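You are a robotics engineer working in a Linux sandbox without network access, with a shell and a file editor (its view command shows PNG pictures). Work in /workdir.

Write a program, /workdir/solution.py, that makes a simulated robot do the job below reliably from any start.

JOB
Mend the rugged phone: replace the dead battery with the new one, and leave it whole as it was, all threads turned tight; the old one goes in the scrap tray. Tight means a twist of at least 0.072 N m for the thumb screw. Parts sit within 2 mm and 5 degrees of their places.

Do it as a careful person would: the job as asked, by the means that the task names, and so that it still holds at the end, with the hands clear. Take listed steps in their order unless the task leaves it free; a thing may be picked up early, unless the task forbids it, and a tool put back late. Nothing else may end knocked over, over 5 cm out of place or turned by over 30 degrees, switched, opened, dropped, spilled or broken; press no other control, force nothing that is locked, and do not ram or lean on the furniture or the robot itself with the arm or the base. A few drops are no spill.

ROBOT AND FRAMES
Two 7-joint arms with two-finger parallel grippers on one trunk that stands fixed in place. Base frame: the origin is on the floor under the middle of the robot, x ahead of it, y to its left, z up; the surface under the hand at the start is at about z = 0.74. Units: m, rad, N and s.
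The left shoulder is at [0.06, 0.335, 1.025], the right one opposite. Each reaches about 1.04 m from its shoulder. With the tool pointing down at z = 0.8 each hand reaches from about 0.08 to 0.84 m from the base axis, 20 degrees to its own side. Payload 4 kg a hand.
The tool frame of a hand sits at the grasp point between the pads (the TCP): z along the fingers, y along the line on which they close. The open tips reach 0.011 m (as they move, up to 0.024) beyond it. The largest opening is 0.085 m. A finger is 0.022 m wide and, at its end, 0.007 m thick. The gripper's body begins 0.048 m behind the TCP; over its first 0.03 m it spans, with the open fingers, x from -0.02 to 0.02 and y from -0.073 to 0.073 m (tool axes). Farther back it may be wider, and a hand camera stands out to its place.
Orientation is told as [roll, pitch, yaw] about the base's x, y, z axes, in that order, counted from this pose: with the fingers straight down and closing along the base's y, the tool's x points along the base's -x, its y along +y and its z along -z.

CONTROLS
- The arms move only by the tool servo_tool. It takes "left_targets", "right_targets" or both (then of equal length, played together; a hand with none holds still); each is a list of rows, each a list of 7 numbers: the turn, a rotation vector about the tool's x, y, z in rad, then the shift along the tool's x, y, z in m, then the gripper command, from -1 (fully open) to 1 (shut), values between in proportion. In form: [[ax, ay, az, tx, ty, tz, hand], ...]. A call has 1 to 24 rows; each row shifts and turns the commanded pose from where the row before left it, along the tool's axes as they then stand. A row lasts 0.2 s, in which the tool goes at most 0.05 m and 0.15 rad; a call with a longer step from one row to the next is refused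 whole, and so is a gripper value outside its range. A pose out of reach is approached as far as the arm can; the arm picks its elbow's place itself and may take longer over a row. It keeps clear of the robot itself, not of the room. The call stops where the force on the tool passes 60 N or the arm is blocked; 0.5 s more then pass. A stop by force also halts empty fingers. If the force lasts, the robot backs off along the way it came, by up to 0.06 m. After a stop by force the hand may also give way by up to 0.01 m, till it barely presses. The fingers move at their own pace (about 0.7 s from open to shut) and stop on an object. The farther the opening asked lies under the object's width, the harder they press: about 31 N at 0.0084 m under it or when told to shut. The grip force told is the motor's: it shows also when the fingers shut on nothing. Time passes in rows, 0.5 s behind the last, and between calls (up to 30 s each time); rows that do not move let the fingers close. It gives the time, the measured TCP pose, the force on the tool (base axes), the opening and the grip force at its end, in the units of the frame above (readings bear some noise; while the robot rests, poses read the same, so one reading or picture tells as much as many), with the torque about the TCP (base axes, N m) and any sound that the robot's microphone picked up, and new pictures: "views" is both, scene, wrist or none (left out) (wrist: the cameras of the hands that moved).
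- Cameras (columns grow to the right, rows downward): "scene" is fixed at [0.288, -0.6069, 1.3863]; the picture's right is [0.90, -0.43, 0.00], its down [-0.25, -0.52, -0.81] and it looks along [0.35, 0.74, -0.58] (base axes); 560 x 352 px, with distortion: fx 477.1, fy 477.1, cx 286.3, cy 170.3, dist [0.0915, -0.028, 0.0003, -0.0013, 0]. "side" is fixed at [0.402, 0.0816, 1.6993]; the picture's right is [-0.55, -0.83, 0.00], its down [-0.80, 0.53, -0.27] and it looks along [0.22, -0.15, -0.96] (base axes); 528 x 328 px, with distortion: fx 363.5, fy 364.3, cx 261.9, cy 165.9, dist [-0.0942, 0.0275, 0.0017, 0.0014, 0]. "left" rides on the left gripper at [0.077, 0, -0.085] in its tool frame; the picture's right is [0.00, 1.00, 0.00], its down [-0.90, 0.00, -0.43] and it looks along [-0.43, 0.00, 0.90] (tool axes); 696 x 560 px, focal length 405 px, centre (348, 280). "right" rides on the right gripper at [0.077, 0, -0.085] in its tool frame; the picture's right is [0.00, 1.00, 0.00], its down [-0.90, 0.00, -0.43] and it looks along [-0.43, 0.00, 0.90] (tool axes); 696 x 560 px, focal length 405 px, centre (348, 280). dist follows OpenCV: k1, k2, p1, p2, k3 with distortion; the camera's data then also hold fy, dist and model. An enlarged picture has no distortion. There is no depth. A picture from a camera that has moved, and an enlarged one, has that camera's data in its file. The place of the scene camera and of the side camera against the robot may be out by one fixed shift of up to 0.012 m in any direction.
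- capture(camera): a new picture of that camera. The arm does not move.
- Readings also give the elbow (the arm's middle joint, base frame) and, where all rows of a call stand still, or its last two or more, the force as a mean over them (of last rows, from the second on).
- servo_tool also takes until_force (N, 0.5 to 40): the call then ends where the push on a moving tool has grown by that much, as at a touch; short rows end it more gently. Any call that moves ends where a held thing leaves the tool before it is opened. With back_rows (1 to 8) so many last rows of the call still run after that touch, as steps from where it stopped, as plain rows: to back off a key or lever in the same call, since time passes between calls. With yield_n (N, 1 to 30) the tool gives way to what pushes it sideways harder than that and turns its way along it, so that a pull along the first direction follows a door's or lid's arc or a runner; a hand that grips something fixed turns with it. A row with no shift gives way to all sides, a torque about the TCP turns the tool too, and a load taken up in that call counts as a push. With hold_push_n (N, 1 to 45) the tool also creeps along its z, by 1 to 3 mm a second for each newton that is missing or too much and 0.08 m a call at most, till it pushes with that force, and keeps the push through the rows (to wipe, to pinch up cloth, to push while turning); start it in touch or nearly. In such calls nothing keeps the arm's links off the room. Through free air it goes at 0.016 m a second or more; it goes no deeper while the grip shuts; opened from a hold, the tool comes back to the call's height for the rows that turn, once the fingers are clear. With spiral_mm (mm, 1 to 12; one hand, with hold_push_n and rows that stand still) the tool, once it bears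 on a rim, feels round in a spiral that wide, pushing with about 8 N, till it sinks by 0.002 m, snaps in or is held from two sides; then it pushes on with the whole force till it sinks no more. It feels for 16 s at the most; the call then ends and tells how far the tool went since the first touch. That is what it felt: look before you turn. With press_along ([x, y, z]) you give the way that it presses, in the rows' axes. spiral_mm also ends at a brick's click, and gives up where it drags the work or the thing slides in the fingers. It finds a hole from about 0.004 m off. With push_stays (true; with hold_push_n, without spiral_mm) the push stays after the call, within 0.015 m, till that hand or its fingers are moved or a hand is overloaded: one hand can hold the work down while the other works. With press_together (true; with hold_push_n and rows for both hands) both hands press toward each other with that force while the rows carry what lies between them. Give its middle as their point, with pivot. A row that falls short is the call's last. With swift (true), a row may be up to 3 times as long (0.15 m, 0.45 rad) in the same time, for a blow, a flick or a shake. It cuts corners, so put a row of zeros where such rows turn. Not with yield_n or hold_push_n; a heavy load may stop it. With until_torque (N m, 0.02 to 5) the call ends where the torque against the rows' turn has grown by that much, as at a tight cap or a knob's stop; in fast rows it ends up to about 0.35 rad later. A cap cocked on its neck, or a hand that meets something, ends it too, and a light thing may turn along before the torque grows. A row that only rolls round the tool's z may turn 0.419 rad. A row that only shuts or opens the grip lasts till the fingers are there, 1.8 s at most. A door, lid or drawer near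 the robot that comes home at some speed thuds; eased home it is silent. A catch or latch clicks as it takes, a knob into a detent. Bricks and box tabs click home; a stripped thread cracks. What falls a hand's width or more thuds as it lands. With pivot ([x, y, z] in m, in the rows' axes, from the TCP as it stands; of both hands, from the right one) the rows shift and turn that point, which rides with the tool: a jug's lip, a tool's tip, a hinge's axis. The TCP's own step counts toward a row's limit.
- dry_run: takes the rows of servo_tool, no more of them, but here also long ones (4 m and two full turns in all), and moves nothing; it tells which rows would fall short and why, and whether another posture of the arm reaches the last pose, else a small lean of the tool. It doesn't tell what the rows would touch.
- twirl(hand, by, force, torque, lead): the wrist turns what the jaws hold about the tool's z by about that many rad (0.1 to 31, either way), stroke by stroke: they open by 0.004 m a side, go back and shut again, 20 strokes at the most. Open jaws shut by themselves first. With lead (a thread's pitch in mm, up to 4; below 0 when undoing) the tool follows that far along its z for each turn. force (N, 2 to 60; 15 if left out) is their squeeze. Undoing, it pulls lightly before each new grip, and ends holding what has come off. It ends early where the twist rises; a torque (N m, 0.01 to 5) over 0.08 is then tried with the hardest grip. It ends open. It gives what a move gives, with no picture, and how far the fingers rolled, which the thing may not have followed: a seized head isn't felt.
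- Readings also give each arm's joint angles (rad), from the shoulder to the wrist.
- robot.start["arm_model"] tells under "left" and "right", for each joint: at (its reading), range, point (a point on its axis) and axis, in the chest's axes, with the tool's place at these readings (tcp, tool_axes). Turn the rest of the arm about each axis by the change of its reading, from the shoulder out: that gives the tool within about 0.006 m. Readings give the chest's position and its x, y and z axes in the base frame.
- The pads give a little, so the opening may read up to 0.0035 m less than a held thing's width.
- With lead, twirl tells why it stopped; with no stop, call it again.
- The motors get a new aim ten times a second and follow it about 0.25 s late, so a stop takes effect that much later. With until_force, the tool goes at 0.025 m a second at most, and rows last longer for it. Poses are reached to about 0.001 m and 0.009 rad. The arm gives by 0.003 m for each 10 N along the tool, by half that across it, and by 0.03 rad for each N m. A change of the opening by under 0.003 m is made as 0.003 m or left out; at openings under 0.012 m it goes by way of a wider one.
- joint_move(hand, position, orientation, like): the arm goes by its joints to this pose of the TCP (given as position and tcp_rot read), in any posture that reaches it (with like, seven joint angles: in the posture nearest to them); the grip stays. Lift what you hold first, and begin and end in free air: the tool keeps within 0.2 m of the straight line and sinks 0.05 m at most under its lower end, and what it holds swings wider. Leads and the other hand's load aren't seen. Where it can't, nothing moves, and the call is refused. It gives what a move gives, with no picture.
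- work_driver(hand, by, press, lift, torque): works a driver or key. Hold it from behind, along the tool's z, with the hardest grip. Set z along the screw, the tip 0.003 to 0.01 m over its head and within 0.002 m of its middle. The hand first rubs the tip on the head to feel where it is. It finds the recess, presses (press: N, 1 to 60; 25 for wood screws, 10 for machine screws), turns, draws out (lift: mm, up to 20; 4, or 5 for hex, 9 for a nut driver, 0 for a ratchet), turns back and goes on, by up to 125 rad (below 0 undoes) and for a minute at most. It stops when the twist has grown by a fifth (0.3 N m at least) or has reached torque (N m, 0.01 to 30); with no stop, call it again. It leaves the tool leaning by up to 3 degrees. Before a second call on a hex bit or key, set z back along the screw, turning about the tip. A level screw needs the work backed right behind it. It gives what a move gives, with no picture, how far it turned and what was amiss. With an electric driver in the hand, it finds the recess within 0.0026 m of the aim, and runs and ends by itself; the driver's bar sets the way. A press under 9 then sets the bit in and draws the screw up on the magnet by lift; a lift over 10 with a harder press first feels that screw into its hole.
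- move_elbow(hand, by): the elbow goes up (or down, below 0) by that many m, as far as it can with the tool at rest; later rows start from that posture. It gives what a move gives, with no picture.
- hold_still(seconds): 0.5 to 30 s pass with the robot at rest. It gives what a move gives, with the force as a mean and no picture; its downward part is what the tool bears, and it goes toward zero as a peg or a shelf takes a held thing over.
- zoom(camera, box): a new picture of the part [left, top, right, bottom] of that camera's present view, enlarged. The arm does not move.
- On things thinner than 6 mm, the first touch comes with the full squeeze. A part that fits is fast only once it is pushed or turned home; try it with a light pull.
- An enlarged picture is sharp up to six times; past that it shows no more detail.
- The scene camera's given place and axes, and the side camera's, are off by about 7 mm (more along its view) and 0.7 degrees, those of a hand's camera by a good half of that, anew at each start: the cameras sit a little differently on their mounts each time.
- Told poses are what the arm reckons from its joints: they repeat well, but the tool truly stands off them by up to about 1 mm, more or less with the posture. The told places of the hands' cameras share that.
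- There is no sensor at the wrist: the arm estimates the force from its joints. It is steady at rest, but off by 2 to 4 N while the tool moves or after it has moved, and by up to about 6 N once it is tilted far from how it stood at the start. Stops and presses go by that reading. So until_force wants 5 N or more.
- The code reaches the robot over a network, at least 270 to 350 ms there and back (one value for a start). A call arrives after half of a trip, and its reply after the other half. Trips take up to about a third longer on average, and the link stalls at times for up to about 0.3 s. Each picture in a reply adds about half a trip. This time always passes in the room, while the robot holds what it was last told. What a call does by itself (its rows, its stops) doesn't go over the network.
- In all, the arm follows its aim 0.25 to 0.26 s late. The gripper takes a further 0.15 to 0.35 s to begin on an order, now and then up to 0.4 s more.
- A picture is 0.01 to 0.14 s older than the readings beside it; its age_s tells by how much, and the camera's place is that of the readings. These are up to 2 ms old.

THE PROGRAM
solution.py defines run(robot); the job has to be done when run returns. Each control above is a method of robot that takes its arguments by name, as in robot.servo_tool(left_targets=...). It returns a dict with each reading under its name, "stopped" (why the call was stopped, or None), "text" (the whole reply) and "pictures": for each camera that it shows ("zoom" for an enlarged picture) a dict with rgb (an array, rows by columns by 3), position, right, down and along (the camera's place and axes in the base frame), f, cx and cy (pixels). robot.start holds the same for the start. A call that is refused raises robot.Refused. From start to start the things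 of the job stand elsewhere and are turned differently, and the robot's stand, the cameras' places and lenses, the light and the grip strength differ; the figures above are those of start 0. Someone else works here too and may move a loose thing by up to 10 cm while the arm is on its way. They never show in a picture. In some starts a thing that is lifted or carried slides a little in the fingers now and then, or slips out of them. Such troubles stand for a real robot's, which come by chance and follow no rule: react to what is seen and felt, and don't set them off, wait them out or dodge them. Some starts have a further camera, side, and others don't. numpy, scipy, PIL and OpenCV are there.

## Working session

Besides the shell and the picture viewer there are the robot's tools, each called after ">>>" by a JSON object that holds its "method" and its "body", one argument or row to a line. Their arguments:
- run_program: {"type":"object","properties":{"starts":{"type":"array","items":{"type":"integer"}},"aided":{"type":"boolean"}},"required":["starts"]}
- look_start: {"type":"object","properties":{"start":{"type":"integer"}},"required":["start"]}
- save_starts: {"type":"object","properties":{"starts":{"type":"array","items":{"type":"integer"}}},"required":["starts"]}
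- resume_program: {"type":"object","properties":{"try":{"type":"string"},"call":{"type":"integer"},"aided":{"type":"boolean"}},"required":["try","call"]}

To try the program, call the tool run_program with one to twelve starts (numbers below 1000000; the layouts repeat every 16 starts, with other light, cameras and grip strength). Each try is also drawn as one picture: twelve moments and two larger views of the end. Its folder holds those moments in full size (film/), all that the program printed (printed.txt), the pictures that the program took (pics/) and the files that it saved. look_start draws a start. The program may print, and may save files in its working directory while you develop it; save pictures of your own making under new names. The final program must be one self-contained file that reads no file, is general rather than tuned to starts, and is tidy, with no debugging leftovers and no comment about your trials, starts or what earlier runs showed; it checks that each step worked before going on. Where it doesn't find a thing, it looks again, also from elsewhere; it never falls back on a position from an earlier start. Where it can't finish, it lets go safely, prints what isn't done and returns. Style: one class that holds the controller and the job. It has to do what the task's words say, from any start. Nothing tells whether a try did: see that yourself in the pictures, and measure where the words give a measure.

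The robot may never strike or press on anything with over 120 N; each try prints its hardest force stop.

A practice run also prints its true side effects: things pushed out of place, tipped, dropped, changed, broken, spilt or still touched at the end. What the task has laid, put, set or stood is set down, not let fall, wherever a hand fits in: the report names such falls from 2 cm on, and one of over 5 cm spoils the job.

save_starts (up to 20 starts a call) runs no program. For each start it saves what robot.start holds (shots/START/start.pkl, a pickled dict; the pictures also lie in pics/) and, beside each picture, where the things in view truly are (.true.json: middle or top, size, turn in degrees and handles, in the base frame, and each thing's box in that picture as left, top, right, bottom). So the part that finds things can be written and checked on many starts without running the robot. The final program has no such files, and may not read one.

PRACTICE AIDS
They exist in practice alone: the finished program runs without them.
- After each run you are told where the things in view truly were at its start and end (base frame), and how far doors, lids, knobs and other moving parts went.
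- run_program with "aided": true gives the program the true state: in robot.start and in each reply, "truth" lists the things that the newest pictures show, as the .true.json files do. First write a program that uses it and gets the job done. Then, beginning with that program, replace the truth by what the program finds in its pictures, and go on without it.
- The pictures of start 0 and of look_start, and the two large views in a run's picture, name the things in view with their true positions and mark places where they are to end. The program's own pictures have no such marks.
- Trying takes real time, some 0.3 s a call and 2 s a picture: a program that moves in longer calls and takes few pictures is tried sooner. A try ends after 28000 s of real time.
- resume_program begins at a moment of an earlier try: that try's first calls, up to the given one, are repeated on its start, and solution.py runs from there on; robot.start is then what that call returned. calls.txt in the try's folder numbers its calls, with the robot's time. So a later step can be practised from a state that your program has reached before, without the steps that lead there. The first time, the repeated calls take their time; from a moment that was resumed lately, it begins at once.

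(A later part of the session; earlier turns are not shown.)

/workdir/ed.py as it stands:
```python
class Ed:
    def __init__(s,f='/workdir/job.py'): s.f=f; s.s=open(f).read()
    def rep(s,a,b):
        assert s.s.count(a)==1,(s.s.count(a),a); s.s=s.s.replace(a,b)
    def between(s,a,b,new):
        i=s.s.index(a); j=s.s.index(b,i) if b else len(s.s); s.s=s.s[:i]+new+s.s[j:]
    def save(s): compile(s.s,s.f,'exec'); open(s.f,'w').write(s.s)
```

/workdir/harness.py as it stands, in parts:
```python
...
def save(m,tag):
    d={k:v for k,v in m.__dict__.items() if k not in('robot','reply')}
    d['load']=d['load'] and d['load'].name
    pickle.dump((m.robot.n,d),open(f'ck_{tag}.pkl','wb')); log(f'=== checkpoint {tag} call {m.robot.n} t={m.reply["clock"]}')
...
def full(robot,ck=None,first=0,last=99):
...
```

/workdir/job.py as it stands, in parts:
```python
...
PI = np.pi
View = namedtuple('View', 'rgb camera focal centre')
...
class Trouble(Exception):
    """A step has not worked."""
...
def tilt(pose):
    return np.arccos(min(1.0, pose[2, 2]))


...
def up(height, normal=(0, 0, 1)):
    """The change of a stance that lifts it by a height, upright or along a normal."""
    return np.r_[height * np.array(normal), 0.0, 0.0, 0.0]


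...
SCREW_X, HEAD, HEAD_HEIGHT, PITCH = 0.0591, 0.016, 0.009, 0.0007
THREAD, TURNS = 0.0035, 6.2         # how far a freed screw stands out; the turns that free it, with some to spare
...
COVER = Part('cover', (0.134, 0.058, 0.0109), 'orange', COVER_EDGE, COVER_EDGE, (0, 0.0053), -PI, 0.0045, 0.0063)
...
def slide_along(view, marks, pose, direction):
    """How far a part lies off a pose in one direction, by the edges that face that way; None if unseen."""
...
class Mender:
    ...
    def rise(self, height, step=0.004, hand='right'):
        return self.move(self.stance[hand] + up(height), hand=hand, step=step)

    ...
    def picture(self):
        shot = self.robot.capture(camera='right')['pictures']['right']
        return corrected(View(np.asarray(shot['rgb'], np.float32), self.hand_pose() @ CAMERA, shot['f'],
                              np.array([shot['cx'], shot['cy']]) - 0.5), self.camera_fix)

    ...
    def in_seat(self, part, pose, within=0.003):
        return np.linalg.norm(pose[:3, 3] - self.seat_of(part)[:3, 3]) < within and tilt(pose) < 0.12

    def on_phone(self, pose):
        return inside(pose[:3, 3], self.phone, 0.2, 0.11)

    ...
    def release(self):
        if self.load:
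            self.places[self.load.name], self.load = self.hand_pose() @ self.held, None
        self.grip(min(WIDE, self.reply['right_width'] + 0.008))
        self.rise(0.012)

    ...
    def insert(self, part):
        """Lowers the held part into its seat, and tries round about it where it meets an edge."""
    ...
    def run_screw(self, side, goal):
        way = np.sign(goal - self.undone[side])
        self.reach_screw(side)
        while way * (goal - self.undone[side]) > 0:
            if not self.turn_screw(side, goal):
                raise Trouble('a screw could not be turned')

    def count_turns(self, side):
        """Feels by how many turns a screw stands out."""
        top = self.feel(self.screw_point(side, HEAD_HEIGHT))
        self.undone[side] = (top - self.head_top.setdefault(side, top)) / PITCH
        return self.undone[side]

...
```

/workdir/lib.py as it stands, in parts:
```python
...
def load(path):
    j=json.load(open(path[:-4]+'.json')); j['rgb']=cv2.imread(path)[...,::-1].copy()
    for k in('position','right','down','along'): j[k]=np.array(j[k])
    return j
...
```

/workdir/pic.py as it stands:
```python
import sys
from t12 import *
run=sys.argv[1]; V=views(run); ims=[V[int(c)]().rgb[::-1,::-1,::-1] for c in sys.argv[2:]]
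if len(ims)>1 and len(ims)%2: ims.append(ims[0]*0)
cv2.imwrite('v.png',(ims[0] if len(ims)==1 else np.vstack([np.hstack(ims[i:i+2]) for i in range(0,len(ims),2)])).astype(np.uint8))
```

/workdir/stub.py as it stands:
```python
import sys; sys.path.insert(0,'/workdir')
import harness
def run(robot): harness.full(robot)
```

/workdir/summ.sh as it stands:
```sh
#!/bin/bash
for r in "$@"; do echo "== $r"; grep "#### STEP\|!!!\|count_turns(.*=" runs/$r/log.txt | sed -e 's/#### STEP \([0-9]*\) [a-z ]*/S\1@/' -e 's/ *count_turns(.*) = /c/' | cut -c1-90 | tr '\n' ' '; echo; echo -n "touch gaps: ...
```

View /workdir/v.png

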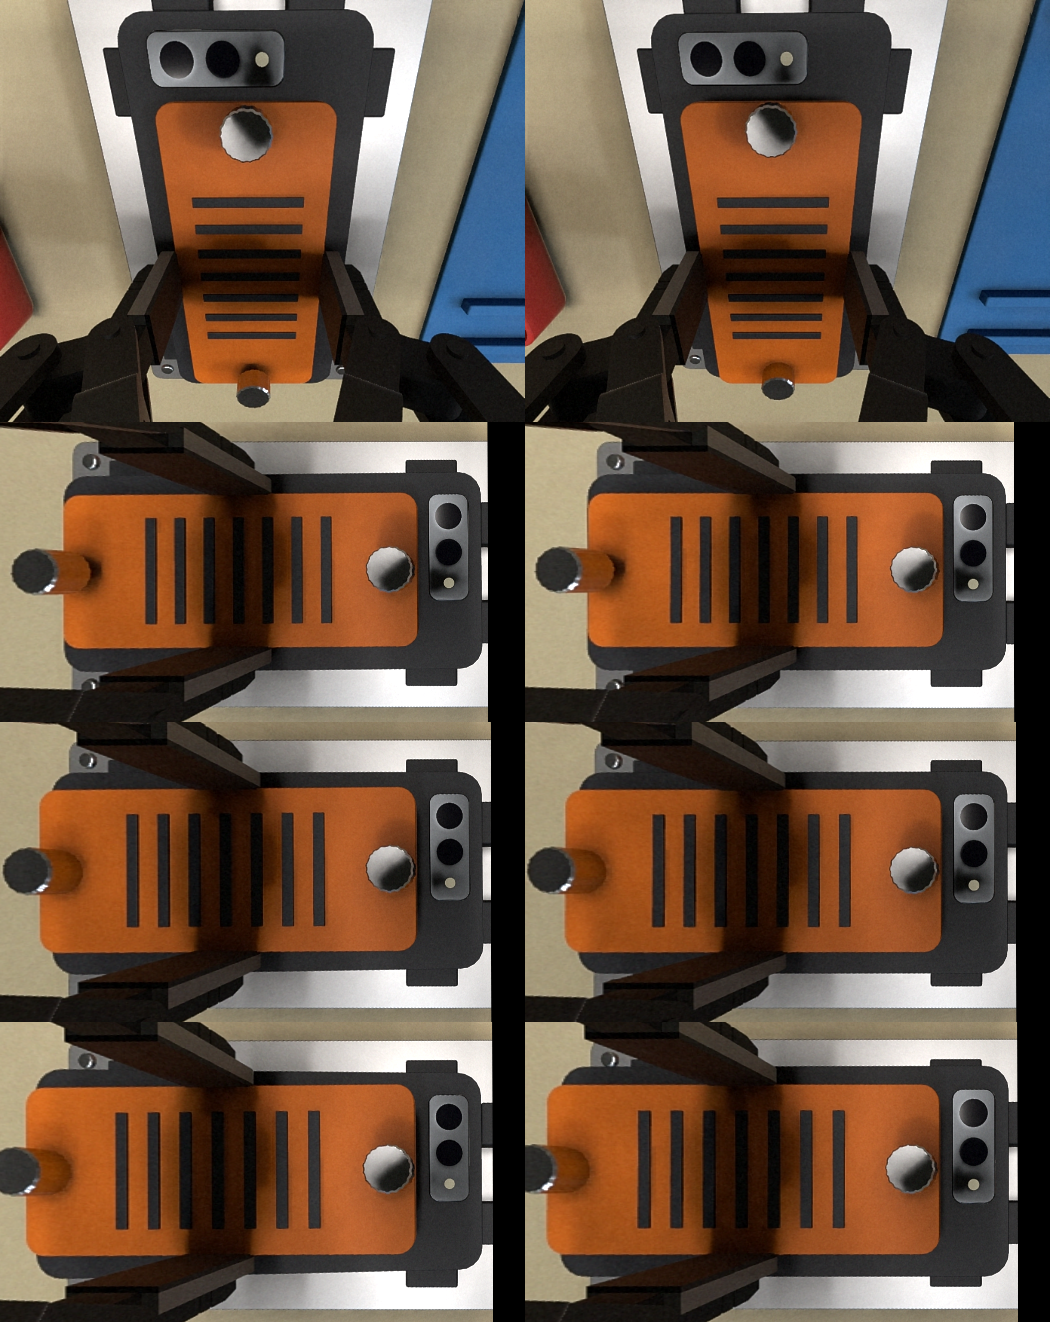

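```bash
cd /workdir && cat > e6.py <<'EOF'
from ed import Ed
e=Ed()
e.rep("THREAD, TURNS = 0.0035, 6.2         # how far a freed screw stands out; the turns that free it, with some to spare",
      "FREE_TURNS = 5.0                    # the turns after which a screw leaves its thread")
e.rep("np.clip(self.undone[side] * PITCH, 0, THREAD)","PITCH * np.clip(self.undone[side], 0, FREE_TURNS)")
e.between("        if angle > 0:       # a light pull","        steps = [(stance + up(PITCH",'''        end = self.undone[side] + (stances[-1][3] - start) / (2 * PI)
        if angle > 0:       # a light pull keeps a freed screw from catching again; a light push starts it
            pull = 0.002 if end > FREE_TURNS - 0.2 else 0.0
        else:
            pull = -0.001 if self.undone[side] > FREE_TURNS - 1.5 else 0.0
''')
e.rep('''            self.run_screw(side, TURNS)
            if self.count_turns(side) > THREAD / PITCH - doubt:''','''            self.run_screw(side, FREE_TURNS + 0.3)
            if self.count_turns(side) > FREE_TURNS - doubt:''')
e.rep("SCREW_HOLE = ring_edge","PHONE_SIDES = np.array([[x, side * 0.039, 0, 0, side, 0, -1, 0, 0] for side in (1, -1) for x in np.arange(0.02, 0.055, 0.002)])\nSCREW_HOLE = ring_edge")
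e.rep('''    def seat_of(self, part):''','''    def phone_swell(self):
        """How much too wide the phone seems to be; more when it has been raised."""
        view = self.picture()
        return sum(slide_along(view, PHONE_SIDES, self.phone, side * self.phone[:3, 1]) or 0.0 for side in (1, -1))

    def seat_of(self, part):''')
e.rep('''        if tilt(pose) > 0.12 and self.on_phone(pose):
            uphill''','''        if part is COVER and self.in_seat(part, pose):
            self.ease_off()
        elif tilt(pose) > 0.12 and self.on_phone(pose):
            uphill''')
e.rep('''    def ease_out(self, pose):''','''    def ease_off(self):
        """Raises the gripped cover a little; if the phone comes along, sets it back and frees the screws anew."""
        swell = self.phone_swell()
        self.rise(0.012, 0.002)
        if self.phone_swell() > swell + 0.0008:
            self.rise(-0.012, 0.002)
            self.release()
            for side in self.undone:
                self.undone[side] = FREE_TURNS
                self.run_screw(side, FREE_TURNS - 0.3)
                self.run_screw(side, FREE_TURNS + 0.5)
            raise Trouble('a screw still held the cover')

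    def ease_out(self, pose):''')
e.save()
EOF
python3 e6.py; grep -n "THREAD\|[^_]TURNS" job.py; cat > t17.py <<'EOF'
import pickle
from job import *
for r in ('057_start147','060_start147'):
    phone,V=pickle.load(open(f'runs/{r}/v.pkl','rb')); V=[View(*v) for v in V]
    print([ [round(1e3*(slide_along(v,PHONE_SIDES,phone,s*phone[:3,1]) or np.nan),2) for s in (1,-1)] for v in V])
EOF
python3 t17.py | sed 's/np.float64//g'; cat > solution.py <<'EOF'
import sys; sys.path.insert(0,'/workdir')
import harness
def run(robot): harness.full(robot,'/workdir/runs/051_start147/ck_3.pkl',4,4)
EOF
```

```text
[[(0.65), (-0.1)], [(0.95), (-0.3)], [(1.45), (0.2)], [(1.7), (0.65)], [(0.95), (-0.35)], [(0.5), (-0.0)], [(0.25), (0.2)], [(1.8), (0.6)], [(4.25), (2.55)], [(0.75), (-0.2)], [(0.75), (-0.15)], [(0.5), (0.1)], [(0.95), (0.35)], [(1.6), (0.8)], [(0.55), (0.1)]]
[[(0.65), (-0.1)], [(0.75), (-0.05)], [(1.15), (0.15)], [(1.2), (0.9)], [(0.8), (-0.3)], [(0.6), (0.1)], [(0.75), (-0.25)], [(1.25), (1.35)], [(3.55), (2.65)], [(0.65), (-0.05)], [(1.0), (-0.25)], [(0.7), (-0.1)], [(1.45), (-0.05)], [(2.05), (0.2)], [(0.7), (-0.1)]]
```

>>> {"method": "resume_program", "body": {
  "try": "051_start147",
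  "call": 75,
  "aided": true
}}

```text
start 147: the program ran to its end; ended at 410 s after 56 calls; force stops 0; side effects: none; picture: runs/061_start147/film.png
truly, at the start (base frame, m): new battery middle [0.663, -0.331, 0.747], turned -57.0 degrees; back cover middle [0.619, -0.12, 0.769], turned -90.0 degrees; thumb screw middle [0.56, -0.12, 0.775], turned -90.0 degrees; thumb screw middle [0.678, -0.12, 0.775], turned -90.0 degrees; fix scrap top [0.618, 0.07, 0.744], turned -90.0 degrees; scrap tray middle [0.618, 0.07, 0.755], turned -90.0 degrees; rugged phone middle [0.628, -0.12, 0.762], turned -90.0 degrees
truly, at the end (base frame, m): new battery middle [0.663, -0.331, 0.747], turned -57.0 degrees; back cover middle [0.446, -0.291, 0.745], turned -90.0 degrees; battery connector middle [0.647, -0.119, 0.765], turned -90.0 degrees; battery bracket middle [0.607, -0.119, 0.767], turned -90.0 degrees; thumb screw middle [0.387, -0.291, 0.751], turned 148.0 degrees; thumb screw middle [0.505, -0.291, 0.751], turned 175.0 degrees; dead battery middle [0.611, -0.119, 0.76], turned -90.0 degrees; fix scrap top [0.618, 0.07, 0.744], turned -90.0 degrees; rugged phone middle [0.628, -0.119, 0.762], turned -90.0 degrees; scrap tray middle [0.618, 0.07, 0.755], turned -90.0 degrees
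366.3 Trouble: a screw still held the cover.
ALL DONE
```

```bash
cd /workdir && grep "phone_swell() =\|!!!" runs/061_start147/log.txt; cp stub.py solution.py
```

```text
    phone_swell() = 0.0006
    phone_swell() = 0.0023
!!! Trouble: a screw still held the cover.
    phone_swell() = 0.0006
    phone_swell() = 0.0006
```

>>> {"method": "run_program", "body": {
  "starts": [160,161,162,163,164,165,167,168,170,171,173,174]
}}

```text
start 160: the program ran to its end; ended at 970 s after 347 calls; force stops 0; side effects: none; picture: runs/062_start160/film.png
truly, at the start (base frame, m): new battery middle [0.683, -0.166, 0.747], turned -86.0 degrees; back cover middle [0.669, -0.02, 0.769], turned -90.0 degrees; thumb screw middle [0.61, -0.02, 0.775], turned -90.0 degrees; thumb screw middle [0.728, -0.02, 0.775], turned -90.0 degrees; fix scrap top [0.516, -0.033, 0.744], turned -90.0 degrees; scrap tray middle [0.516, -0.033, 0.755], turned -90.0 degrees; rugged phone middle [0.678, -0.02, 0.762], turned -90.0 degrees
truly, at the end (base frame, m): new battery middle [0.661, -0.02, 0.76], turned -90.0 degrees; back cover middle [0.668, -0.02, 0.769], turned -90.0 degrees; thumb screw middle [0.61, -0.02, 0.775], turned 34.0 degrees; thumb screw middle [0.728, -0.02, 0.775], turned -16.0 degrees; dead battery middle [0.521, -0.031, 0.747], turned -90.0 degrees; fix scrap top [0.516, -0.033, 0.744], turned -90.0 degrees; scrap tray middle [0.516, -0.033, 0.755], turned -90.0 degrees; rugged phone middle [0.678, -0.02, 0.762], turned -90.0 degrees
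ALL DONE

start 161: the program ran to its end; ended at 875 s after 322 calls; force stops 0; side effects: none; picture: runs/062_start161/film.png
truly, at the start (base frame, m): new battery middle [0.627, -0.193, 0.747], turned -125.0 degrees; back cover middle [0.619, -0.02, 0.769], turned -90.0 degrees; thumb screw middle [0.56, -0.02, 0.775], turned -90.0 degrees; thumb screw middle [0.678, -0.02, 0.775], turned -90.0 degrees; fix scrap top [0.618, 0.17, 0.744], turned -90.0 degrees; scrap tray middle [0.618, 0.17, 0.755], turned -90.0 degrees; rugged phone middle [0.628, -0.02, 0.762], turned -90.0 degrees
truly, at the end (base frame, m): new battery middle [0.611, -0.02, 0.76], turned -90.0 degrees; back cover middle [0.619, -0.02, 0.769], turned -90.0 degrees; thumb screw middle [0.56, -0.019, 0.775], turned -3.0 degrees; thumb screw middle [0.678, -0.02, 0.775], turned -3.0 degrees; dead battery middle [0.625, 0.172, 0.747], turned -138.0 degrees; fix scrap top [0.618, 0.17, 0.744], turned -90.0 degrees; rugged phone middle [0.628, -0.02, 0.762], turned -90.0 degrees; scrap tray middle [0.618, 0.17, 0.755], turned -90.0 degrees
472.1 Trouble: the new battery slipped out of the fingers.
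ALL DONE

start 162: the program ran to its end; ended at 1028 s after 401 calls; force stops 0; side effects: none; picture: runs/062_start162/film.png
truly, at the start (base frame, m): new battery middle [0.735, -0.181, 0.747], turned -58.0 degrees; back cover middle [0.669, 0.03, 0.769], turned -90.0 degrees; thumb screw middle [0.61, 0.03, 0.775], turned -90.0 degrees; thumb screw middle [0.728, 0.03, 0.775], turned -90.0 degrees; fix scrap top [0.668, 0.22, 0.744], turned -90.0 degrees; scrap tray middle [0.668, 0.22, 0.755], turned -90.0 degrees; rugged phone middle [0.678, 0.03, 0.762], turned -90.0 degrees
truly, at the end (base frame, m): new battery middle [0.662, 0.03, 0.76], turned -91.0 degrees; back cover middle [0.669, 0.03, 0.769], turned -91.0 degrees; thumb screw middle [0.615, 0.026, 0.783], turned -8.0 degrees; thumb screw middle [0.728, 0.029, 0.775], turned 17.0 degrees; dead battery middle [0.675, 0.223, 0.747], turned -138.0 degrees; fix scrap top [0.668, 0.22, 0.744], turned -90.0 degrees; rugged phone middle [0.678, 0.03, 0.762], turned -90.0 degrees; scrap tray middle [0.668, 0.22, 0.755], turned -90.0 degrees
359.6 Trouble: the cover slipped out of the fingers.
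665.4 Trouble: the cover slipped out of the fingers.
948.8 Trouble: a screw does not stand in the cover.
959.1 Trouble: a screw does not stand in the cover.
969.7 Trouble: a screw does not stand in the cover.
980.0 Trouble: a screw does not stand in the cover.
990.3 Trouble: a screw does not stand in the cover.
1000.8 Trouble: a screw does not stand in the cover.
1011.4 Trouble: a screw does not stand in the cover.
1021.9 Trouble: a screw does not stand in the cover.
FAILED tighten the near screw

start 163: the program ran to its end; ended at 822 s after 299 calls; force stops 0; side effects: none; picture: runs/062_start163/film.png
truly, at the start (base frame, m): new battery middle [0.663, -0.331, 0.747], turned -57.0 degrees; back cover middle [0.619, -0.12, 0.769], turned -90.0 degrees; thumb screw middle [0.56, -0.12, 0.775], turned -90.0 degrees; thumb screw middle [0.678, -0.12, 0.775], turned -90.0 degrees; fix scrap top [0.618, 0.07, 0.744], turned -90.0 degrees; scrap tray middle [0.618, 0.07, 0.755], turned -90.0 degrees; rugged phone middle [0.628, -0.12, 0.762], turned -90.0 degrees
truly, at the end (base frame, m): new battery middle [0.611, -0.12, 0.76], turned -90.0 degrees; back cover middle [0.618, -0.12, 0.769], turned -89.0 degrees; thumb screw middle [0.559, -0.12, 0.775], turned 9.0 degrees; thumb screw middle [0.677, -0.119, 0.775], turned -7.0 degrees; dead battery middle [0.623, 0.073, 0.747], turned -90.0 degrees; fix scrap top [0.618, 0.07, 0.744], turned -90.0 degrees; rugged phone middle [0.627, -0.119, 0.762], turned -90.0 degrees; scrap tray middle [0.618, 0.07, 0.755], turned -90.0 degrees
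ALL DONE

start 164: the program ran to its end; ended at 1020 s after 374 calls; force stops 0; side effects: none; picture: runs/062_start164/film.png
truly, at the start (base frame, m): new battery middle [0.747, -0.286, 0.747], turned -65.0 degrees; back cover middle [0.719, -0.07, 0.769], turned -90.0 degrees; thumb screw middle [0.66, -0.07, 0.775], turned -90.0 degrees; thumb screw middle [0.778, -0.07, 0.775], turned -90.0 degrees; fix scrap top [0.718, 0.12, 0.744], turned -90.0 degrees; scrap tray middle [0.718, 0.12, 0.755], turned -90.0 degrees; rugged phone middle [0.728, -0.07, 0.762], turned -90.0 degrees
truly, at the end (base frame, m): new battery middle [0.711, -0.07, 0.76], turned -90.0 degrees; back cover middle [0.719, -0.07, 0.769], turned -90.0 degrees; thumb screw middle [0.66, -0.07, 0.775], turned -13.0 degrees; thumb screw middle [0.778, -0.069, 0.775], turned -5.0 degrees; dead battery middle [0.728, 0.124, 0.747], turned -145.0 degrees; fix scrap top [0.718, 0.12, 0.744], turned -90.0 degrees; rugged phone middle [0.728, -0.07, 0.762], turned -90.0 degrees
490.2 Trouble: the dead battery slipped out of the fingers.
603.8 Trouble: the bracket has slid in the fingers.
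ALL DONE

start 165: the program ran to its end; ended at 872 s after 310 calls; force stops 0; side effects: none; picture: runs/062_start165/film.png
truly, at the start (base frame, m): new battery middle [0.652, -0.176, 0.747], turned -78.0 degrees; back cover middle [0.619, -0.02, 0.769], turned -90.0 degrees; thumb screw middle [0.56, -0.02, 0.775], turned -90.0 degrees; thumb screw middle [0.678, -0.02, 0.775], turned -90.0 degrees; fix scrap top [0.618, 0.17, 0.744], turned -90.0 degrees; rugged phone middle [0.628, -0.02, 0.762], turned -90.0 degrees; scrap tray middle [0.618, 0.17, 0.755], turned -90.0 degrees
truly, at the end (base frame, m): new battery middle [0.612, -0.02, 0.76], turned -89.0 degrees; back cover middle [0.62, -0.02, 0.769], turned -90.0 degrees; thumb screw middle [0.56, -0.02, 0.775], turned -9.0 degrees; thumb screw middle [0.678, -0.019, 0.775], turned 6.0 degrees; dead battery middle [0.624, 0.172, 0.747], turned -138.0 degrees; fix scrap top [0.618, 0.17, 0.744], turned -90.0 degrees; rugged phone middle [0.628, -0.02, 0.762], turned -90.0 degrees; scrap tray middle [0.618, 0.17, 0.755], turned -90.0 degrees
ALL DONE

start 167: the program ran to its end; ended at 823 s after 305 calls; force stops 0; side effects: none; picture: runs/062_start167/film.png
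truly, at the start (base frame, m): new battery middle [0.595, -0.185, 0.753], turned -121.0 degrees; back cover middle [0.619, -0.02, 0.769], turned -90.0 degrees; thumb screw middle [0.56, -0.02, 0.775], turned -90.0 degrees; thumb screw middle [0.678, -0.02, 0.775], turned -90.0 degrees; fix scrap top [0.618, 0.17, 0.744], turned -90.0 degrees; rugged phone middle [0.628, -0.02, 0.762], turned -90.0 degrees; scrap tray middle [0.618, 0.17, 0.755], turned -90.0 degrees; leaflet middle [0.861, -0.062, 0.873], turned -93.0 degrees
truly, at the end (base frame, m): new battery middle [0.611, -0.021, 0.76], turned -90.0 degrees; back cover middle [0.618, -0.02, 0.769], turned -90.0 degrees; thumb screw middle [0.56, -0.02, 0.775], turned -10.0 degrees; thumb screw middle [0.678, -0.02, 0.775], turned 3.0 degrees; dead battery middle [0.623, 0.172, 0.747], turned -138.0 degrees; fix scrap top [0.618, 0.17, 0.744], turned -90.0 degrees; rugged phone middle [0.628, -0.02, 0.762], turned -90.0 degrees; scrap tray middle [0.618, 0.17, 0.755], turned -90.0 degrees
ALL DONE

start 168: the program ran to its end; ended at 929 s after 359 calls; force stops 0; side effects: none; picture: runs/062_start168/film.png
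truly, at the start (base frame, m): new battery middle [0.589, -0.229, 0.753], turned -102.0 degrees; back cover middle [0.619, -0.07, 0.769], turned -90.0 degrees; thumb screw middle [0.56, -0.07, 0.775], turned -90.0 degrees; thumb screw middle [0.678, -0.07, 0.775], turned -90.0 degrees; fix scrap top [0.618, 0.12, 0.744], turned -90.0 degrees; scrap tray middle [0.618, 0.12, 0.755], turned -90.0 degrees; rugged phone middle [0.628, -0.07, 0.762], turned -90.0 degrees; leaflet middle [0.869, -0.015, 0.873], turned -88.0 degrees
truly, at the end (base frame, m): new battery middle [0.611, -0.07, 0.76], turned -91.0 degrees; back cover middle [0.619, -0.07, 0.769], turned -91.0 degrees; thumb screw middle [0.56, -0.069, 0.775], turned 154.0 degrees; thumb screw middle [0.678, -0.07, 0.775], turned 177.0 degrees; dead battery middle [0.623, 0.122, 0.747], turned -90.0 degrees; fix scrap top [0.618, 0.12, 0.744], turned -90.0 degrees; rugged phone middle [0.628, -0.07, 0.762], turned -90.0 degrees; scrap tray middle [0.618, 0.12, 0.755], turned -90.0 degrees
330.4 Trouble: a screw still held the cover.
ALL DONE

start 170: the program ran to its end; ended at 958 s after 375 calls; force stops 0; side effects: none; picture: runs/062_start170/film.png
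truly, at the start (base frame, m): new battery middle [0.635, -0.201, 0.747], turned -87.0 degrees; back cover middle [0.619, -0.02, 0.769], turned -90.0 degrees; thumb screw middle [0.56, -0.02, 0.775], turned -90.0 degrees; thumb screw middle [0.678, -0.02, 0.775], turned -90.0 degrees; fix scrap top [0.618, 0.17, 0.744], turned -90.0 degrees; scrap tray middle [0.618, 0.17, 0.755], turned -90.0 degrees; rugged phone middle [0.628, -0.02, 0.762], turned -90.0 degrees; leaflet middle [0.858, 0.052, 0.873], turned -91.0 degrees
truly, at the end (base frame, m): new battery middle [0.611, -0.02, 0.76], turned -90.0 degrees; back cover middle [0.619, -0.02, 0.769], turned -90.0 degrees; thumb screw middle [0.56, -0.02, 0.775], turned -20.0 degrees; thumb screw middle [0.678, -0.02, 0.775], turned 5.0 degrees; dead battery middle [0.624, 0.172, 0.747], turned -138.0 degrees; fix scrap top [0.618, 0.17, 0.744], turned -90.0 degrees; rugged phone middle [0.628, -0.02, 0.762], turned -90.0 degrees; scrap tray middle [0.618, 0.17, 0.755], turned -90.0 degrees
457.1 Trouble: the new battery slipped out of the fingers.
488.7 Trouble: the new battery slipped out of the fingers.
556.3 Trouble: the new battery slipped out of the fingers.
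ALL DONE

start 171: the program ran to its end; ended at 1040 s after 349 calls; force stops 0; side effects: none; picture: runs/062_start171/film.png
truly, at the start (base frame, m): new battery middle [0.767, -0.274, 0.747], turned -122.0 degrees; back cover middle [0.719, -0.07, 0.769], turned -90.0 degrees; thumb screw middle [0.66, -0.07, 0.775], turned -90.0 degrees; thumb screw middle [0.778, -0.07, 0.775], turned -90.0 degrees; fix scrap top [0.718, 0.12, 0.744], turned -90.0 degrees; rugged phone middle [0.728, -0.07, 0.762], turned -90.0 degrees; scrap tray middle [0.718, 0.12, 0.755], turned -90.0 degrees
truly, at the end (base frame, m): new battery middle [0.711, -0.07, 0.76], turned -90.0 degrees; back cover middle [0.72, -0.07, 0.769], turned -91.0 degrees; thumb screw middle [0.66, -0.069, 0.775], turned 53.0 degrees; thumb screw middle [0.778, -0.07, 0.775], turned 6.0 degrees; dead battery middle [0.726, 0.121, 0.747], turned -146.0 degrees; fix scrap top [0.718, 0.12, 0.744], turned -90.0 degrees; rugged phone middle [0.728, -0.07, 0.762], turned -91.0 degrees
ALL DONE

start 173: the program ran to its end; ended at 1047 s after 379 calls; force stops 0; side effects: none; picture: runs/062_start173/film.png
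truly, at the start (base frame, m): new battery middle [0.677, -0.19, 0.747], turned -76.0 degrees; back cover middle [0.669, -0.02, 0.769], turned -90.0 degrees; thumb screw middle [0.61, -0.02, 0.775], turned -90.0 degrees; thumb screw middle [0.728, -0.02, 0.775], turned -90.0 degrees; fix scrap top [0.668, 0.17, 0.744], turned -90.0 degrees; scrap tray middle [0.668, 0.17, 0.755], turned -90.0 degrees; rugged phone middle [0.678, -0.02, 0.762], turned -90.0 degrees
truly, at the end (base frame, m): new battery middle [0.662, -0.02, 0.76], turned -90.0 degrees; back cover middle [0.67, -0.02, 0.769], turned -91.0 degrees; thumb screw middle [0.61, -0.019, 0.775], turned 149.0 degrees; thumb screw middle [0.728, -0.02, 0.775], turned -154.0 degrees; dead battery middle [0.677, 0.173, 0.747], turned -140.0 degrees; fix scrap top [0.668, 0.17, 0.744], turned -90.0 degrees; rugged phone middle [0.678, -0.02, 0.762], turned -91.0 degrees; scrap tray middle [0.668, 0.17, 0.755], turned -90.0 degrees
413.4 Trouble: a screw still held the cover.
ALL DONE

start 174: the program ran to its end; ended at 976 s after 361 calls; force stops 0; side effects: none; picture: runs/062_start174/film.png
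truly, at the start (base frame, m): new battery middle [0.674, -0.215, 0.747], turned -109.0 degrees; back cover middle [0.619, -0.02, 0.769], turned -90.0 degrees; thumb screw middle [0.56, -0.02, 0.775], turned -90.0 degrees; thumb screw middle [0.678, -0.02, 0.775], turned -90.0 degrees; fix scrap top [0.618, 0.17, 0.744], turned -90.0 degrees; scrap tray middle [0.618, 0.17, 0.755], turned -90.0 degrees; rugged phone middle [0.628, -0.02, 0.762], turned -90.0 degrees
truly, at the end (base frame, m): new battery middle [0.61, -0.02, 0.76], turned -90.0 degrees; back cover middle [0.618, -0.019, 0.769], turned -90.0 degrees; thumb screw middle [0.559, -0.019, 0.775], turned 156.0 degrees; thumb screw middle [0.677, -0.019, 0.775], turned -177.0 degrees; dead battery middle [0.623, 0.172, 0.747], turned -138.0 degrees; fix scrap top [0.618, 0.17, 0.744], turned -90.0 degrees; rugged phone middle [0.627, -0.019, 0.762], turned -90.0 degrees; scrap tray middle [0.618, 0.17, 0.755], turned -90.0 degrees
339.7 Trouble: a screw still held the cover.
586.3 Trouble: the connector has slid in the fingers.
ALL DONE
```

```bash
cd /workdir && for r in runs/062_*; do bash summ.sh $(basename $r) | head -2 | cut -c1-420;  grep "phone_swell() =" $r/log.txt | awk '{printf "%.1f ",$3*1000}'; echo; done
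```

```text
== 062_start160
S0@0.0 S1@9.2 S2@60.5 c0.0000 c4.8414 S3@218.8 c0.0000 c4.8582 S4@315.7 S5@354.6 S6@403.3 S7@439.7 S8@495.1 S9@541.7 S10@581.9 S11@623.4 S12@658.4 c4.7066 c0.0295 S13@838.7 c5.1424 c0.1425 
0.1 0.2 
== 062_start161
S0@0.0 S1@10.1 S2@67.9 c0.0000 c5.2860 S3@171.6 c0.0000 c5.0000 S4@264.7 S5@302.8 S6@350.3 S7@385.5 S8@442.0 !!! Trouble: the new battery slipped out of the fingers. S9@517.9 S10@557.7 S11@596.8 S12@631.1 c5.4287 c0.1431 S13@763.5 c4.5712 c-0.1431 
0.1 0.3 
== 062_start162
S0@0.0 S1@9.5 S2@62.3 c0.0000 c5.0274 S3@230.1 c0.0000 c4.8571 S4@329.0 !!! Trouble: the cover slipped out of the fingers. S5@371.9 S6@421.5 S7@458.1 S8@515.9 S9@562.7 S10@600.8 S11@641.0 !!! Trouble: the cover slipped out of the fingers. S12@744.7 c4.8571 c-0.1224 S13@940.9 c8.4285 !!! Trouble: a screw does not stand in the cover. c8.5712 !!! Trouble: a screw does not stand in the cover. c8.7141 !!! Trouble: a screw
0.4 0.5 
== 062_start163
S0@0.0 S1@22.4 S2@73.3 c0.0000 c5.1423 S3@171.3 c0.0000 c4.5713 S4@263.6 S5@301.6 S6@349.5 S7@385.2 S8@441.1 S9@484.2 S10@523.2 S11@562.6 S12@596.8 c4.8570 c-0.0001 S13@712.7 c4.5711 c-0.2859 
-0.2 -0.1 
== 062_start164
S0@0.0 S1@8.6 S2@59.8 c0.0000 c4.9861 S3@228.8 c0.0000 c5.0000 S4@325.8 S5@362.5 S6@410.8 S7@446.7 !!! Trouble: the dead battery slipped out of the fingers. S8@501.3 S9@542.6 S10@580.5 !!! Trouble: the bracket has slid in the fingers. S11@661.2 S12@695.0 c5.0000 c0.1425 S13@900.0 c4.8573 c-0.1428 
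0.2 -0.1 
== 062_start165
S0@0.0 S1@9.4 S2@68.9 c0.0000 c5.2861 S3@173.1 c0.0000 c5.0003 S4@267.7 S5@307.7 S6@356.2 S7@392.7 S8@450.3 S9@496.1 S10@537.3 S11@586.5 S12@622.0 c5.2854 c0.2859 S13@756.3 c4.8572 c-0.1429 
0.5 0.5 
== 062_start167
S0@0.0 S1@8.8 S2@63.1 c0.0000 c5.0002 S3@161.4 c0.0000 c5.4282 S4@255.0 S5@291.3 S6@338.0 S7@372.4 S8@428.1 S9@470.2 S10@507.4 S11@545.3 S12@578.3 c4.8570 c-0.2858 S13@697.8 c5.1426 c0.2855 
-0.2 -0.3 
== 062_start168
S0@0.0 S1@8.9 S2@60.2 c0.0000 c5.1429 S3@157.4 c0.0000 c4.7145 S4@249.6 !!! Trouble: a screw still held the cover. S5@369.9 S6@416.3 S7@451.6 S8@509.8 S9@591.6 S10@630.0 S11@668.2 S12@701.7 c4.8574 c-0.2858 S13@815.8 c4.4288 c-0.0001 
0.2 2.0 0.0 -0.0 
== 062_start170
S0@0.0 S1@9.2 S2@60.1 c0.0000 c5.1430 S3@159.4 c0.0000 c5.4284 S4@252.5 S5@289.8 S6@337.0 S7@372.1 S8@427.9 !!! Trouble: the new battery slipped out of the fingers. !!! Trouble: the new battery slipped out of the fingers. !!! Trouble: the new battery slipped out of the fingers. S9@598.8 S10@636.5 S11@674.9 S12@710.2 c5.1427 c-0.0003 S13@833.4 c5.2856 c0.1429 
0.2 0.3 
== 062_start171
S0@0.0 S1@9.0 S2@68.4 c0.0000 c4.9111 S3@246.8 c0.0000 c4.8572 S4@346.1 S5@385.0 S6@434.9 S7@473.0 S8@531.9 S9@576.7 S10@618.8 S11@659.2 S12@694.9 c5.2103 c0.2104 S13@913.1 c5.0000 c-0.5713 
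0.3 0.6 
== 062_start173
S0@0.0 S1@9.4 S2@64.6 c0.0000 c4.9794 S3@224.2 c0.0000 c4.9999 S4@320.7 !!! Trouble: a screw still held the cover. S5@452.7 S6@500.6 S7@536.9 S8@592.4 S9@634.0 S10@673.7 S11@712.1 S12@745.1 c5.0256 c0.1646 S13@931.4 c4.8571 c-0.2857 
0.2 2.1 0.3 0.3 
== 062_start174
S0@0.0 S1@8.4 S2@60.9 c0.0000 c5.1423 S3@162.8 c0.0000 c5.2859 S4@257.2 !!! Trouble: a screw still held the cover. S5@378.5 S6@426.2 S7@461.6 S8@518.3 S9@561.1 !!! Trouble: the connector has slid in the fingers. S10@638.6 S11@677.7 S12@711.3 c5.5708 c0.2850 S13@844.6 c5.5715 c0.5715 
0.2 1.9 0.2 0.3 
```

```bash
cd /workdir && awk '/#### STEP 11 /,/#### STEP 12 /' runs/062_start162/log.txt | grep -v "  match(\|  spot(" | cut -c1-200 | head -120
```

```text
#### STEP 11 put in the cover 641.0
  >install(cover)
  >measure_phone(-3.1416)
      [248] r7  t=644.3 p=[0.6647, 0.0302, 0.8341] e=[ 0.4 -0.  -0.4] r=[-0.003, 0.005, 3.138] F=[0.1, -0.4, 0.3] Tz=0.03 w=0.0852 g=0.1   
      [249] capture
    measure_phone(-3.1416) = view
  >fetch(cover)
  >find(cover)
  >measure(cover, (0.4922,-0.1546,0.7510)y4.2t0.0)
      [250] r9  t=647.9 p=[0.4858, -0.1535, 0.8142] e=[-1.   1.4 -1.8] r=[-0.002, 0.005, -3.072] F=[0.2, -0.5, -0.5] Tz=0.21 w=0.0852 g=0.0   
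      [251] capture
    measure(cover, (0.4922,-0.1546,0.7510)y4.2t0.0) = (0.4918,-0.1545,0.7510)y4.3t0.0
    find(cover) = (0.4918,-0.1545,0.7510)y4.3t0.0
  >take(cover, (0.4918,-0.1545,0.7510)y4.3t0.0, -3.1416)
      [252] r6  t=650.6 p=[0.4909, -0.1538, 0.7914] e=[-0.4  0.7 -1.1] r=[0.0, 0.024, -3.072] F=[0.6, -0.6, -1.3] Tz=0.06 w=0.0672 g=0.0   
      [253] r5 {'until_force': 8} t=652.5 p=[0.4911, -0.1541, 0.7739] e=[-0.2  0.4 -1.2] r=[0.0, 0.024, -3.072] F=[-0.3, -1.5, -0.3] Tz=0.16 w=0.0672 g=0.0   
      [254] r15 {'until_force': 6} t=655.9 p=[0.4918, -0.1544, 0.7571] e=[0.4 0.1 8.9] r=[0.0, 0.024, -3.072] F=[-0.2, -0.7, -0.4] Tz=0.13 w=0.0672 g=0.8  row 13 (right hand): FORCE; the commanded pos
    touch([ 0.4918 -0.1545  0.7331], [0. 0. 1.]) = -0.0000
      [255] r6  t=658.0 p=[0.4917, -0.1539, 0.7652] e=[ 0.5  0.6 -0.5] r=[0.0, 0.026, -3.074] F=[0.7, -1.6, -1.2] Tz=-0.01 w=0.0672 g=0.2   
      [256] r1  t=660.2 p=[0.4919, -0.154, 0.7663] e=[0.7 0.5 0.6] r=[0.0, 0.026, -3.072] F=[0.2, -1.5, 1.7] Tz=-0.01 w=0.0579 g=43.1   
  >lift(cover, (0.4918,-0.1545,0.7510)y4.3t0.0, (0.0000,0.0000,0.0000)y-180.0t)
  >load_offset()
      [257] capture
    load_offset() = -0.0002
      [258] r6  t=662.8 p=[0.4913, -0.1541, 0.7739] e=[0.  0.4 0.2] r=[0.0, 0.026, -3.074] F=[-1.0, -0.2, -1.0] Tz=0.12 w=0.0579 g=43.5   
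    take(cover, (0.4918,-0.1545,0.7510)y4.3t0.0, -3.1416) = True
  >insert(cover)
      [259] r12  t=665.4 p=[0.662, 0.0215, 0.8135] e=[-7.8 -8.6  1. ] r=[-0.005, 0.019, -3.14] F=[0.6, -0.3, -0.8] Tz=-0.02 w=0.0468 g=0.0  row 9 (right hand): the held thing left the tool; the comman
  >lose_load()
!!! Trouble: the cover slipped out of the fingers.
  >let_go()
  >release()
      [260] r1  t=666.5 p=[0.662, 0.0219, 0.8136] e=[0.  0.4 0.1] r=[-0.005, 0.019, -3.138] F=[1.0, -0.4, -2.1] Tz=0.09 w=0.0552 g=0.1   
      [261] r5  t=668.3 p=[0.6617, 0.0218, 0.8258] e=[-0.3  0.4  0.3] r=[-0.005, 0.019, -3.138] F=[0.9, -0.4, -1.9] Tz=-0.06 w=0.0552 g=0.1   
  >install(cover)
  >find(cover)
  >seek(cover, [0.6625 0.0216    nan])
  >free_phone()
  >measure(cover, (0.6697,0.0301,0.7748)y0.1t0.0)
      [262] r6  t=670.4 p=[0.6635, 0.0294, 0.84] e=[ 0.  -0.2  0.2] r=[0.0, 0.001, -3.14] F=[0.1, -0.7, -2.0] Tz=0.04 w=0.0852 g=0.0   
      [263] capture
    recognise(view, cover, (0.6697,0.0301,0.7748)y0.1t0.0, 0.0500) = (0.6334,0.0055,0.7776)y-5.3t4.0 cpu1.4
    measure(cover, (0.6697,0.0301,0.7748)y0.1t0.0) = (0.6334,0.0055,0.7776)y-5.3t4.0
    seek(cover, [0.6625 0.0216    nan]) = (0.6334,0.0055,0.7776)y-5.3t4.0
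    find(cover) = (0.6334,0.0055,0.7776)y-5.3t4.0
  >fetch(cover)
  >find(cover)
  >measure(cover, (0.6334,0.0055,0.7776)y-5.3t4.0)
      [264] r4  t=674.2 p=[0.6283, 0.0058, 0.8426] e=[ 0.2 -0.2 -0.1] r=[0.0, 0.002, 3.047] F=[-1.4, -0.3, 0.0] Tz=0.13 w=0.0852 g=0.0   
      [265] capture
    recognise(view, cover, (0.6334,0.0055,0.7776)y-5.3t4.0, 0.0500) = (0.6335,0.0054,0.7778)y-5.4t4.1 cpu0.6
    measure(cover, (0.6334,0.0055,0.7776)y-5.3t4.0) = (0.6335,0.0054,0.7778)y-5.4t4.1
    find(cover) = (0.6335,0.0054,0.7778)y-5.4t4.1
  >choose_spots(cover)
      [266] r11  t=679.5 p=[0.4504, -0.141, 0.915] e=[ 0.2 -0.1 -0. ] r=[-0.003, -0.003, 0.021] F=[0.4, -0.3, 0.3] Tz=-0.07 w=0.0852 g=0.0   
      [267] capture
    free_spots(view, [ 0.4973 -0.1399  0.74  ], 0.1700, 0.7400, [0.1600, 0.1100], tab) = [[ 0.4933 -0.1399  0.74  ], [ 0.4773 -0.2339  0.74  ], [ 0.4713 -0.0459  0.74  ]] cpu0.1
  >shift(cover)
  >find(cover)
  >measure(cover, (0.6335,0.0054,0.7778)y-5.4t4.1)
      [268] r11  t=684.0 p=[0.6275, 0.0064, 0.8428] e=[-0.6  0.4 -0. ] r=[-0.002, 0.0, 3.051] F=[-0.2, -1.1, -0.2] Tz=0.04 w=0.0852 g=0.1   
      [269] capture
    recognise(view, cover, (0.6335,0.0054,0.7778)y-5.4t4.1, 0.0500) = (0.6334,0.0055,0.7778)y-5.3t4.0 cpu0.6
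    measure(cover, (0.6335,0.0054,0.7778)y-5.4t4.1) = (0.6334,0.0055,0.7778)y-5.3t4.0
    find(cover) = (0.6334,0.0055,0.7778)y-5.3t4.0
  >take(cover, (0.6334,0.0055,0.7778)y-5.3t4.0, -3.1416, 0)
      [270] r4  t=687.0 p=[0.6315, 0.0064, 0.8214] e=[-0.3  0.9 -0.1] r=[-0.007, 0.072, 3.049] F=[0.0, -0.1, -0.2] Tz=0.14 w=0.0672 g=0.1   
      [271] r6 {'until_force': 8} t=689.0 p=[0.6316, 0.0053, 0.8016] e=[-0.1 -0.2  0.1] r=[-0.007, 0.072, 3.049] F=[0.5, 0.2, 0.4] Tz=0.04 w=0.0672 g=0.0   
      [272] r15 {'until_force': 6} t=693.2 p=[0.634, 0.0058, 0.7804] e=[0.4 0.3 5.7] r=[-0.01, 0.072, 3.052] F=[0.1, -1.1, 2.6] Tz=0.19 w=0.0672 g=0.2  row 15 (right hand): FORCE; the commanded pose n
    touch([0.6347 0.0055 0.7597], [-0.0698 -0.0005  0.9976]) = -0.0033
      [273] r4  t=694.9 p=[0.6328, 0.0052, 0.7852] e=[-0.  -0.3 -0.7] r=[-0.007, 0.071, 3.053] F=[-0.2, 0.6, -0.1] Tz=-0.11 w=0.0672 g=0.0   
      [274] r1  t=696.5 p=[0.6329, 0.0052, 0.7852] e=[ 0.1 -0.3 -0.7] r=[-0.009, 0.071, 3.053] F=[-0.1, 0.7, 0.1] Tz=-0.11 w=0.0579 g=34.5   
  >lift(cover, (0.6334,0.0055,0.7778)y-5.3t4.0, (0.0000,0.0000,0.0000)y-180.0t)
  >load_offset()
      [275] capture
    load_offset() = 0.0002
      [276] r6  t=699.2 p=[0.6327, 0.005, 0.7937] e=[-0.2 -0.4 -0.2] r=[-0.009, 0.071, 3.053] F=[-0.6, 0.5, -1.2] Tz=-0.14 w=0.0579 g=34.8   
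      [277] r3  t=700.6 p=[0.633, 0.0049, 0.8114] e=[ 0.2 -0.5 -1. ] r=[-0.007, 0.071, 3.053] F=[0.2, -1.3, -1.2] Tz=0.05 w=0.0579 g=35.3   
      [278] r2  t=701.9 p=[0.6345, 0.0052, 0.8117] e=[-0.  -0.3 -0.8] r=[-0.004, 0.003, 3.052] F=[0.2, -0.7, -1.7] Tz=0.29 w=0.0579 g=34.6   
    take(cover, (0.6334,0.0055,0.7778)y-5.3t4.0, -3.1416, 0) = True
  >put_down()
      [279] r9  t=704.5 p=[0.4943, -0.1403, 0.8118] e=[ 0.7 -0.4 -0.7] r=[-0.002, 0.002, -3.135] F=[0.4, -0.9, -1.1] Tz=0.16 w=0.0579 g=35.2   
      [280] r3  t=706.0 p=[0.4928, -0.14, 0.7716] e=[-0.8 -0.1 -0.7] r=[-0.002, 0.002, -3.136] F=[0.1, -0.3, -1.1] Tz=0.1 w=0.0579 g=34.6   
      [281] r13 {'until_force': 6} t=708.8 p=[0.4937, -0.1397, 0.7597] e=[ 0.1  0.2 10.4] r=[0.0, 0.002, -3.136] F=[-0.2, -1.0, 0.9] Tz=0.21 w=0.0579 g=35.2  row 10 (right hand): FORCE; the commanded 
      [282] r6 {'until_force': 6} t=710.4 p=[0.4935, -0.1398, 0.7597] e=[-0.1  0.1 10.4] r=[0.0, 0.002, -3.136] F=[-0.1, -1.4, 0.8] Tz=0.18 w=0.0579 g=35.0  row 3 (right hand): FORCE; the commanded po
    touch([ 0.4936 -0.1399  0.7343]) = 0.0014
  >release()
      [283] r1  t=711.8 p=[0.4935, -0.1398, 0.7597] e=[-0.1  0.1 -0. ] r=[0.0, 0.002, -3.136] F=[0.2, -1.1, 0.4] Tz=0.2 w=0.0663 g=0.0   
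      [284] r5  t=713.7 p=[0.4936, -0.1402, 0.7716] e=[-0.  -0.3 -0.1] r=[0.0, 0.002, -3.136] F=[-0.9, -0.9, -0.9] Tz=0.02 w=0.0663 g=0.0   
  >find(cover)
  >measure(cover, (0.4932,-0.1398,0.7509)y0.3t0.1)
      [285] r7  t=716.0 p=[0.4875, -0.14, 0.8155] e=[-0.3 -0.1 -0.4] r=[0.0, 0.002, -3.135] F=[-0.3, 0.1, 0.3] Tz=0.34 w=0.0852 g=0.0   
      [286] capture
    measure(cover, (0.4932,-0.1398,0.7509)y0.3t0.1) = (0.4931,-0.1399,0.7509)y0.3t0.1
    find(cover) = (0.4931,-0.1399,0.7509)y0.3t0.1
  >take(cover, (0.4931,-0.1399,0.7509)y0.3t0.1, -3.1416)
      [287] r6  t=718.7 p=[0.4927, -0.1401, 0.7922] e=[-0.  -0.3 -0.3] r=[0.004, 0.019, -3.135] F=[0.7, -1.1, -1.5] Tz=0.29 w=0.0672 g=0.1   
      [288] r5 {'until_force': 8} t=720.6 p=[0.4932, -0.1405, 0.7745] e=[ 0.4 -0.6 -0.4] r=[0.004, 0.019, -3.135] F=[0.4, -0.8, 0.3] Tz=0.27 w=0.0672 g=0.0   
      [289] r15 {'until_force': 6} t=724.2 p=[0.4933, -0.1403, 0.757] e=[ 0.6 -0.4  9. ] r=[0.002, 0.019, -3.135] F=[0.5, -1.2, 0.8] Tz=0.28 w=0.0672 g=0.1  row 14 (right hand): FORCE; the commanded p
    touch([ 0.4931 -0.1399  0.733 ], [0. 0. 1.]) = -0.0000
      [290] r6  t=726.3 p=[0.4926, -0.1397, 0.7659] e=[0.  0.2 0.3] r=[0.004, 0.019, -3.135] F=[0.7, -1.0, -0.3] Tz=-0.06 w=0.0672 g=0.1   
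      [291] r1  t=728.3 p=[0.4925, -0.1398, 0.7659] e=[-0.1  0.1  0.3] r=[0.004, 0.019, -3.135] F=[0.8, -1.0, -0.2] Tz=-0.05 w=0.0579 g=43.3   
  >lift(cover, (0.4931,-0.1399,0.7509)y0.3t0.0, (0.0000,0.0000,0.0000)y-180.0t)
  >load_offset()
      [292] capture
    load_offset() = 0.0002
      [293] r6  t=730.9 p=[0.4925, -0.1399, 0.7737] e=[-0.1 -0.   0.1] r=[0.004, 0.019, -3.135] F=[1.1, -0.3, -0.6] Tz=-0.01 w=0.0579 g=43.0   
    take(cover, (0.4931,-0.1399,0.7509)y0.3t0.1, -3.1416) = True
  >insert(cover)
      [294] r12  t=734.4 p=[0.6688, 0.0305, 0.8124] e=[-0.5  0.4 -0.1] r=[0.002, 0.019, -3.135] F=[-0.6, -1.2, -0.7] Tz=0.16 w=0.0579 g=43.0   
      [295] r5  t=736.2 p=[0.6688, 0.0306, 0.7976] e=[-0.5  0.5 -0.5] r=[0.004, 0.019, -3.135] F=[0.5, -0.3, -1.3] Tz=0.43 w=0.0579 g=42.9   
  >load_offset()
      [296] capture
    load_offset() = -0.0000
      [297] r10 {'until_force': 6} t=739.3 p=[0.6697, 0.0303, 0.7899] e=[0.4 0.2 9.1] r=[0.002, 0.019, -3.135] F=[-0.3, -1.0, 0.4] Tz=0.32 w=0.0579 g=43.1  row 8 (right hand): FORCE; the commanded pos
    touch([0.6697 0.0301 0.7658]) = 0.0001
  >release()
      [298] r1  t=740.8 p=[0.6697, 0.0303, 0.7899] e=[0.5 0.2 0. ] r=[0.002, 0.019, -3.135] F=[0.0, -1.6, -1.1] Tz=0.29 w=0.0669 g=0.1   
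      [299] r5  t=742.7 p=[0.6695, 0.0294, 0.8018] e=[ 0.3 -0.7 -0.1] r=[0.002, 0.019, -3.135] F=[-0.3, -0.2, -1.0] Tz=0.03 w=0.0669 g=0.1   
  >free_phone()
```

```bash
cd /workdir && python3 pic.py 062_start162 251 263 286 292 296 301; grep -n "capture" runs/062_start162/log.txt | tail -3
```

```text
705:      [292] capture
713:      [296] capture
724:      [301] capture
```

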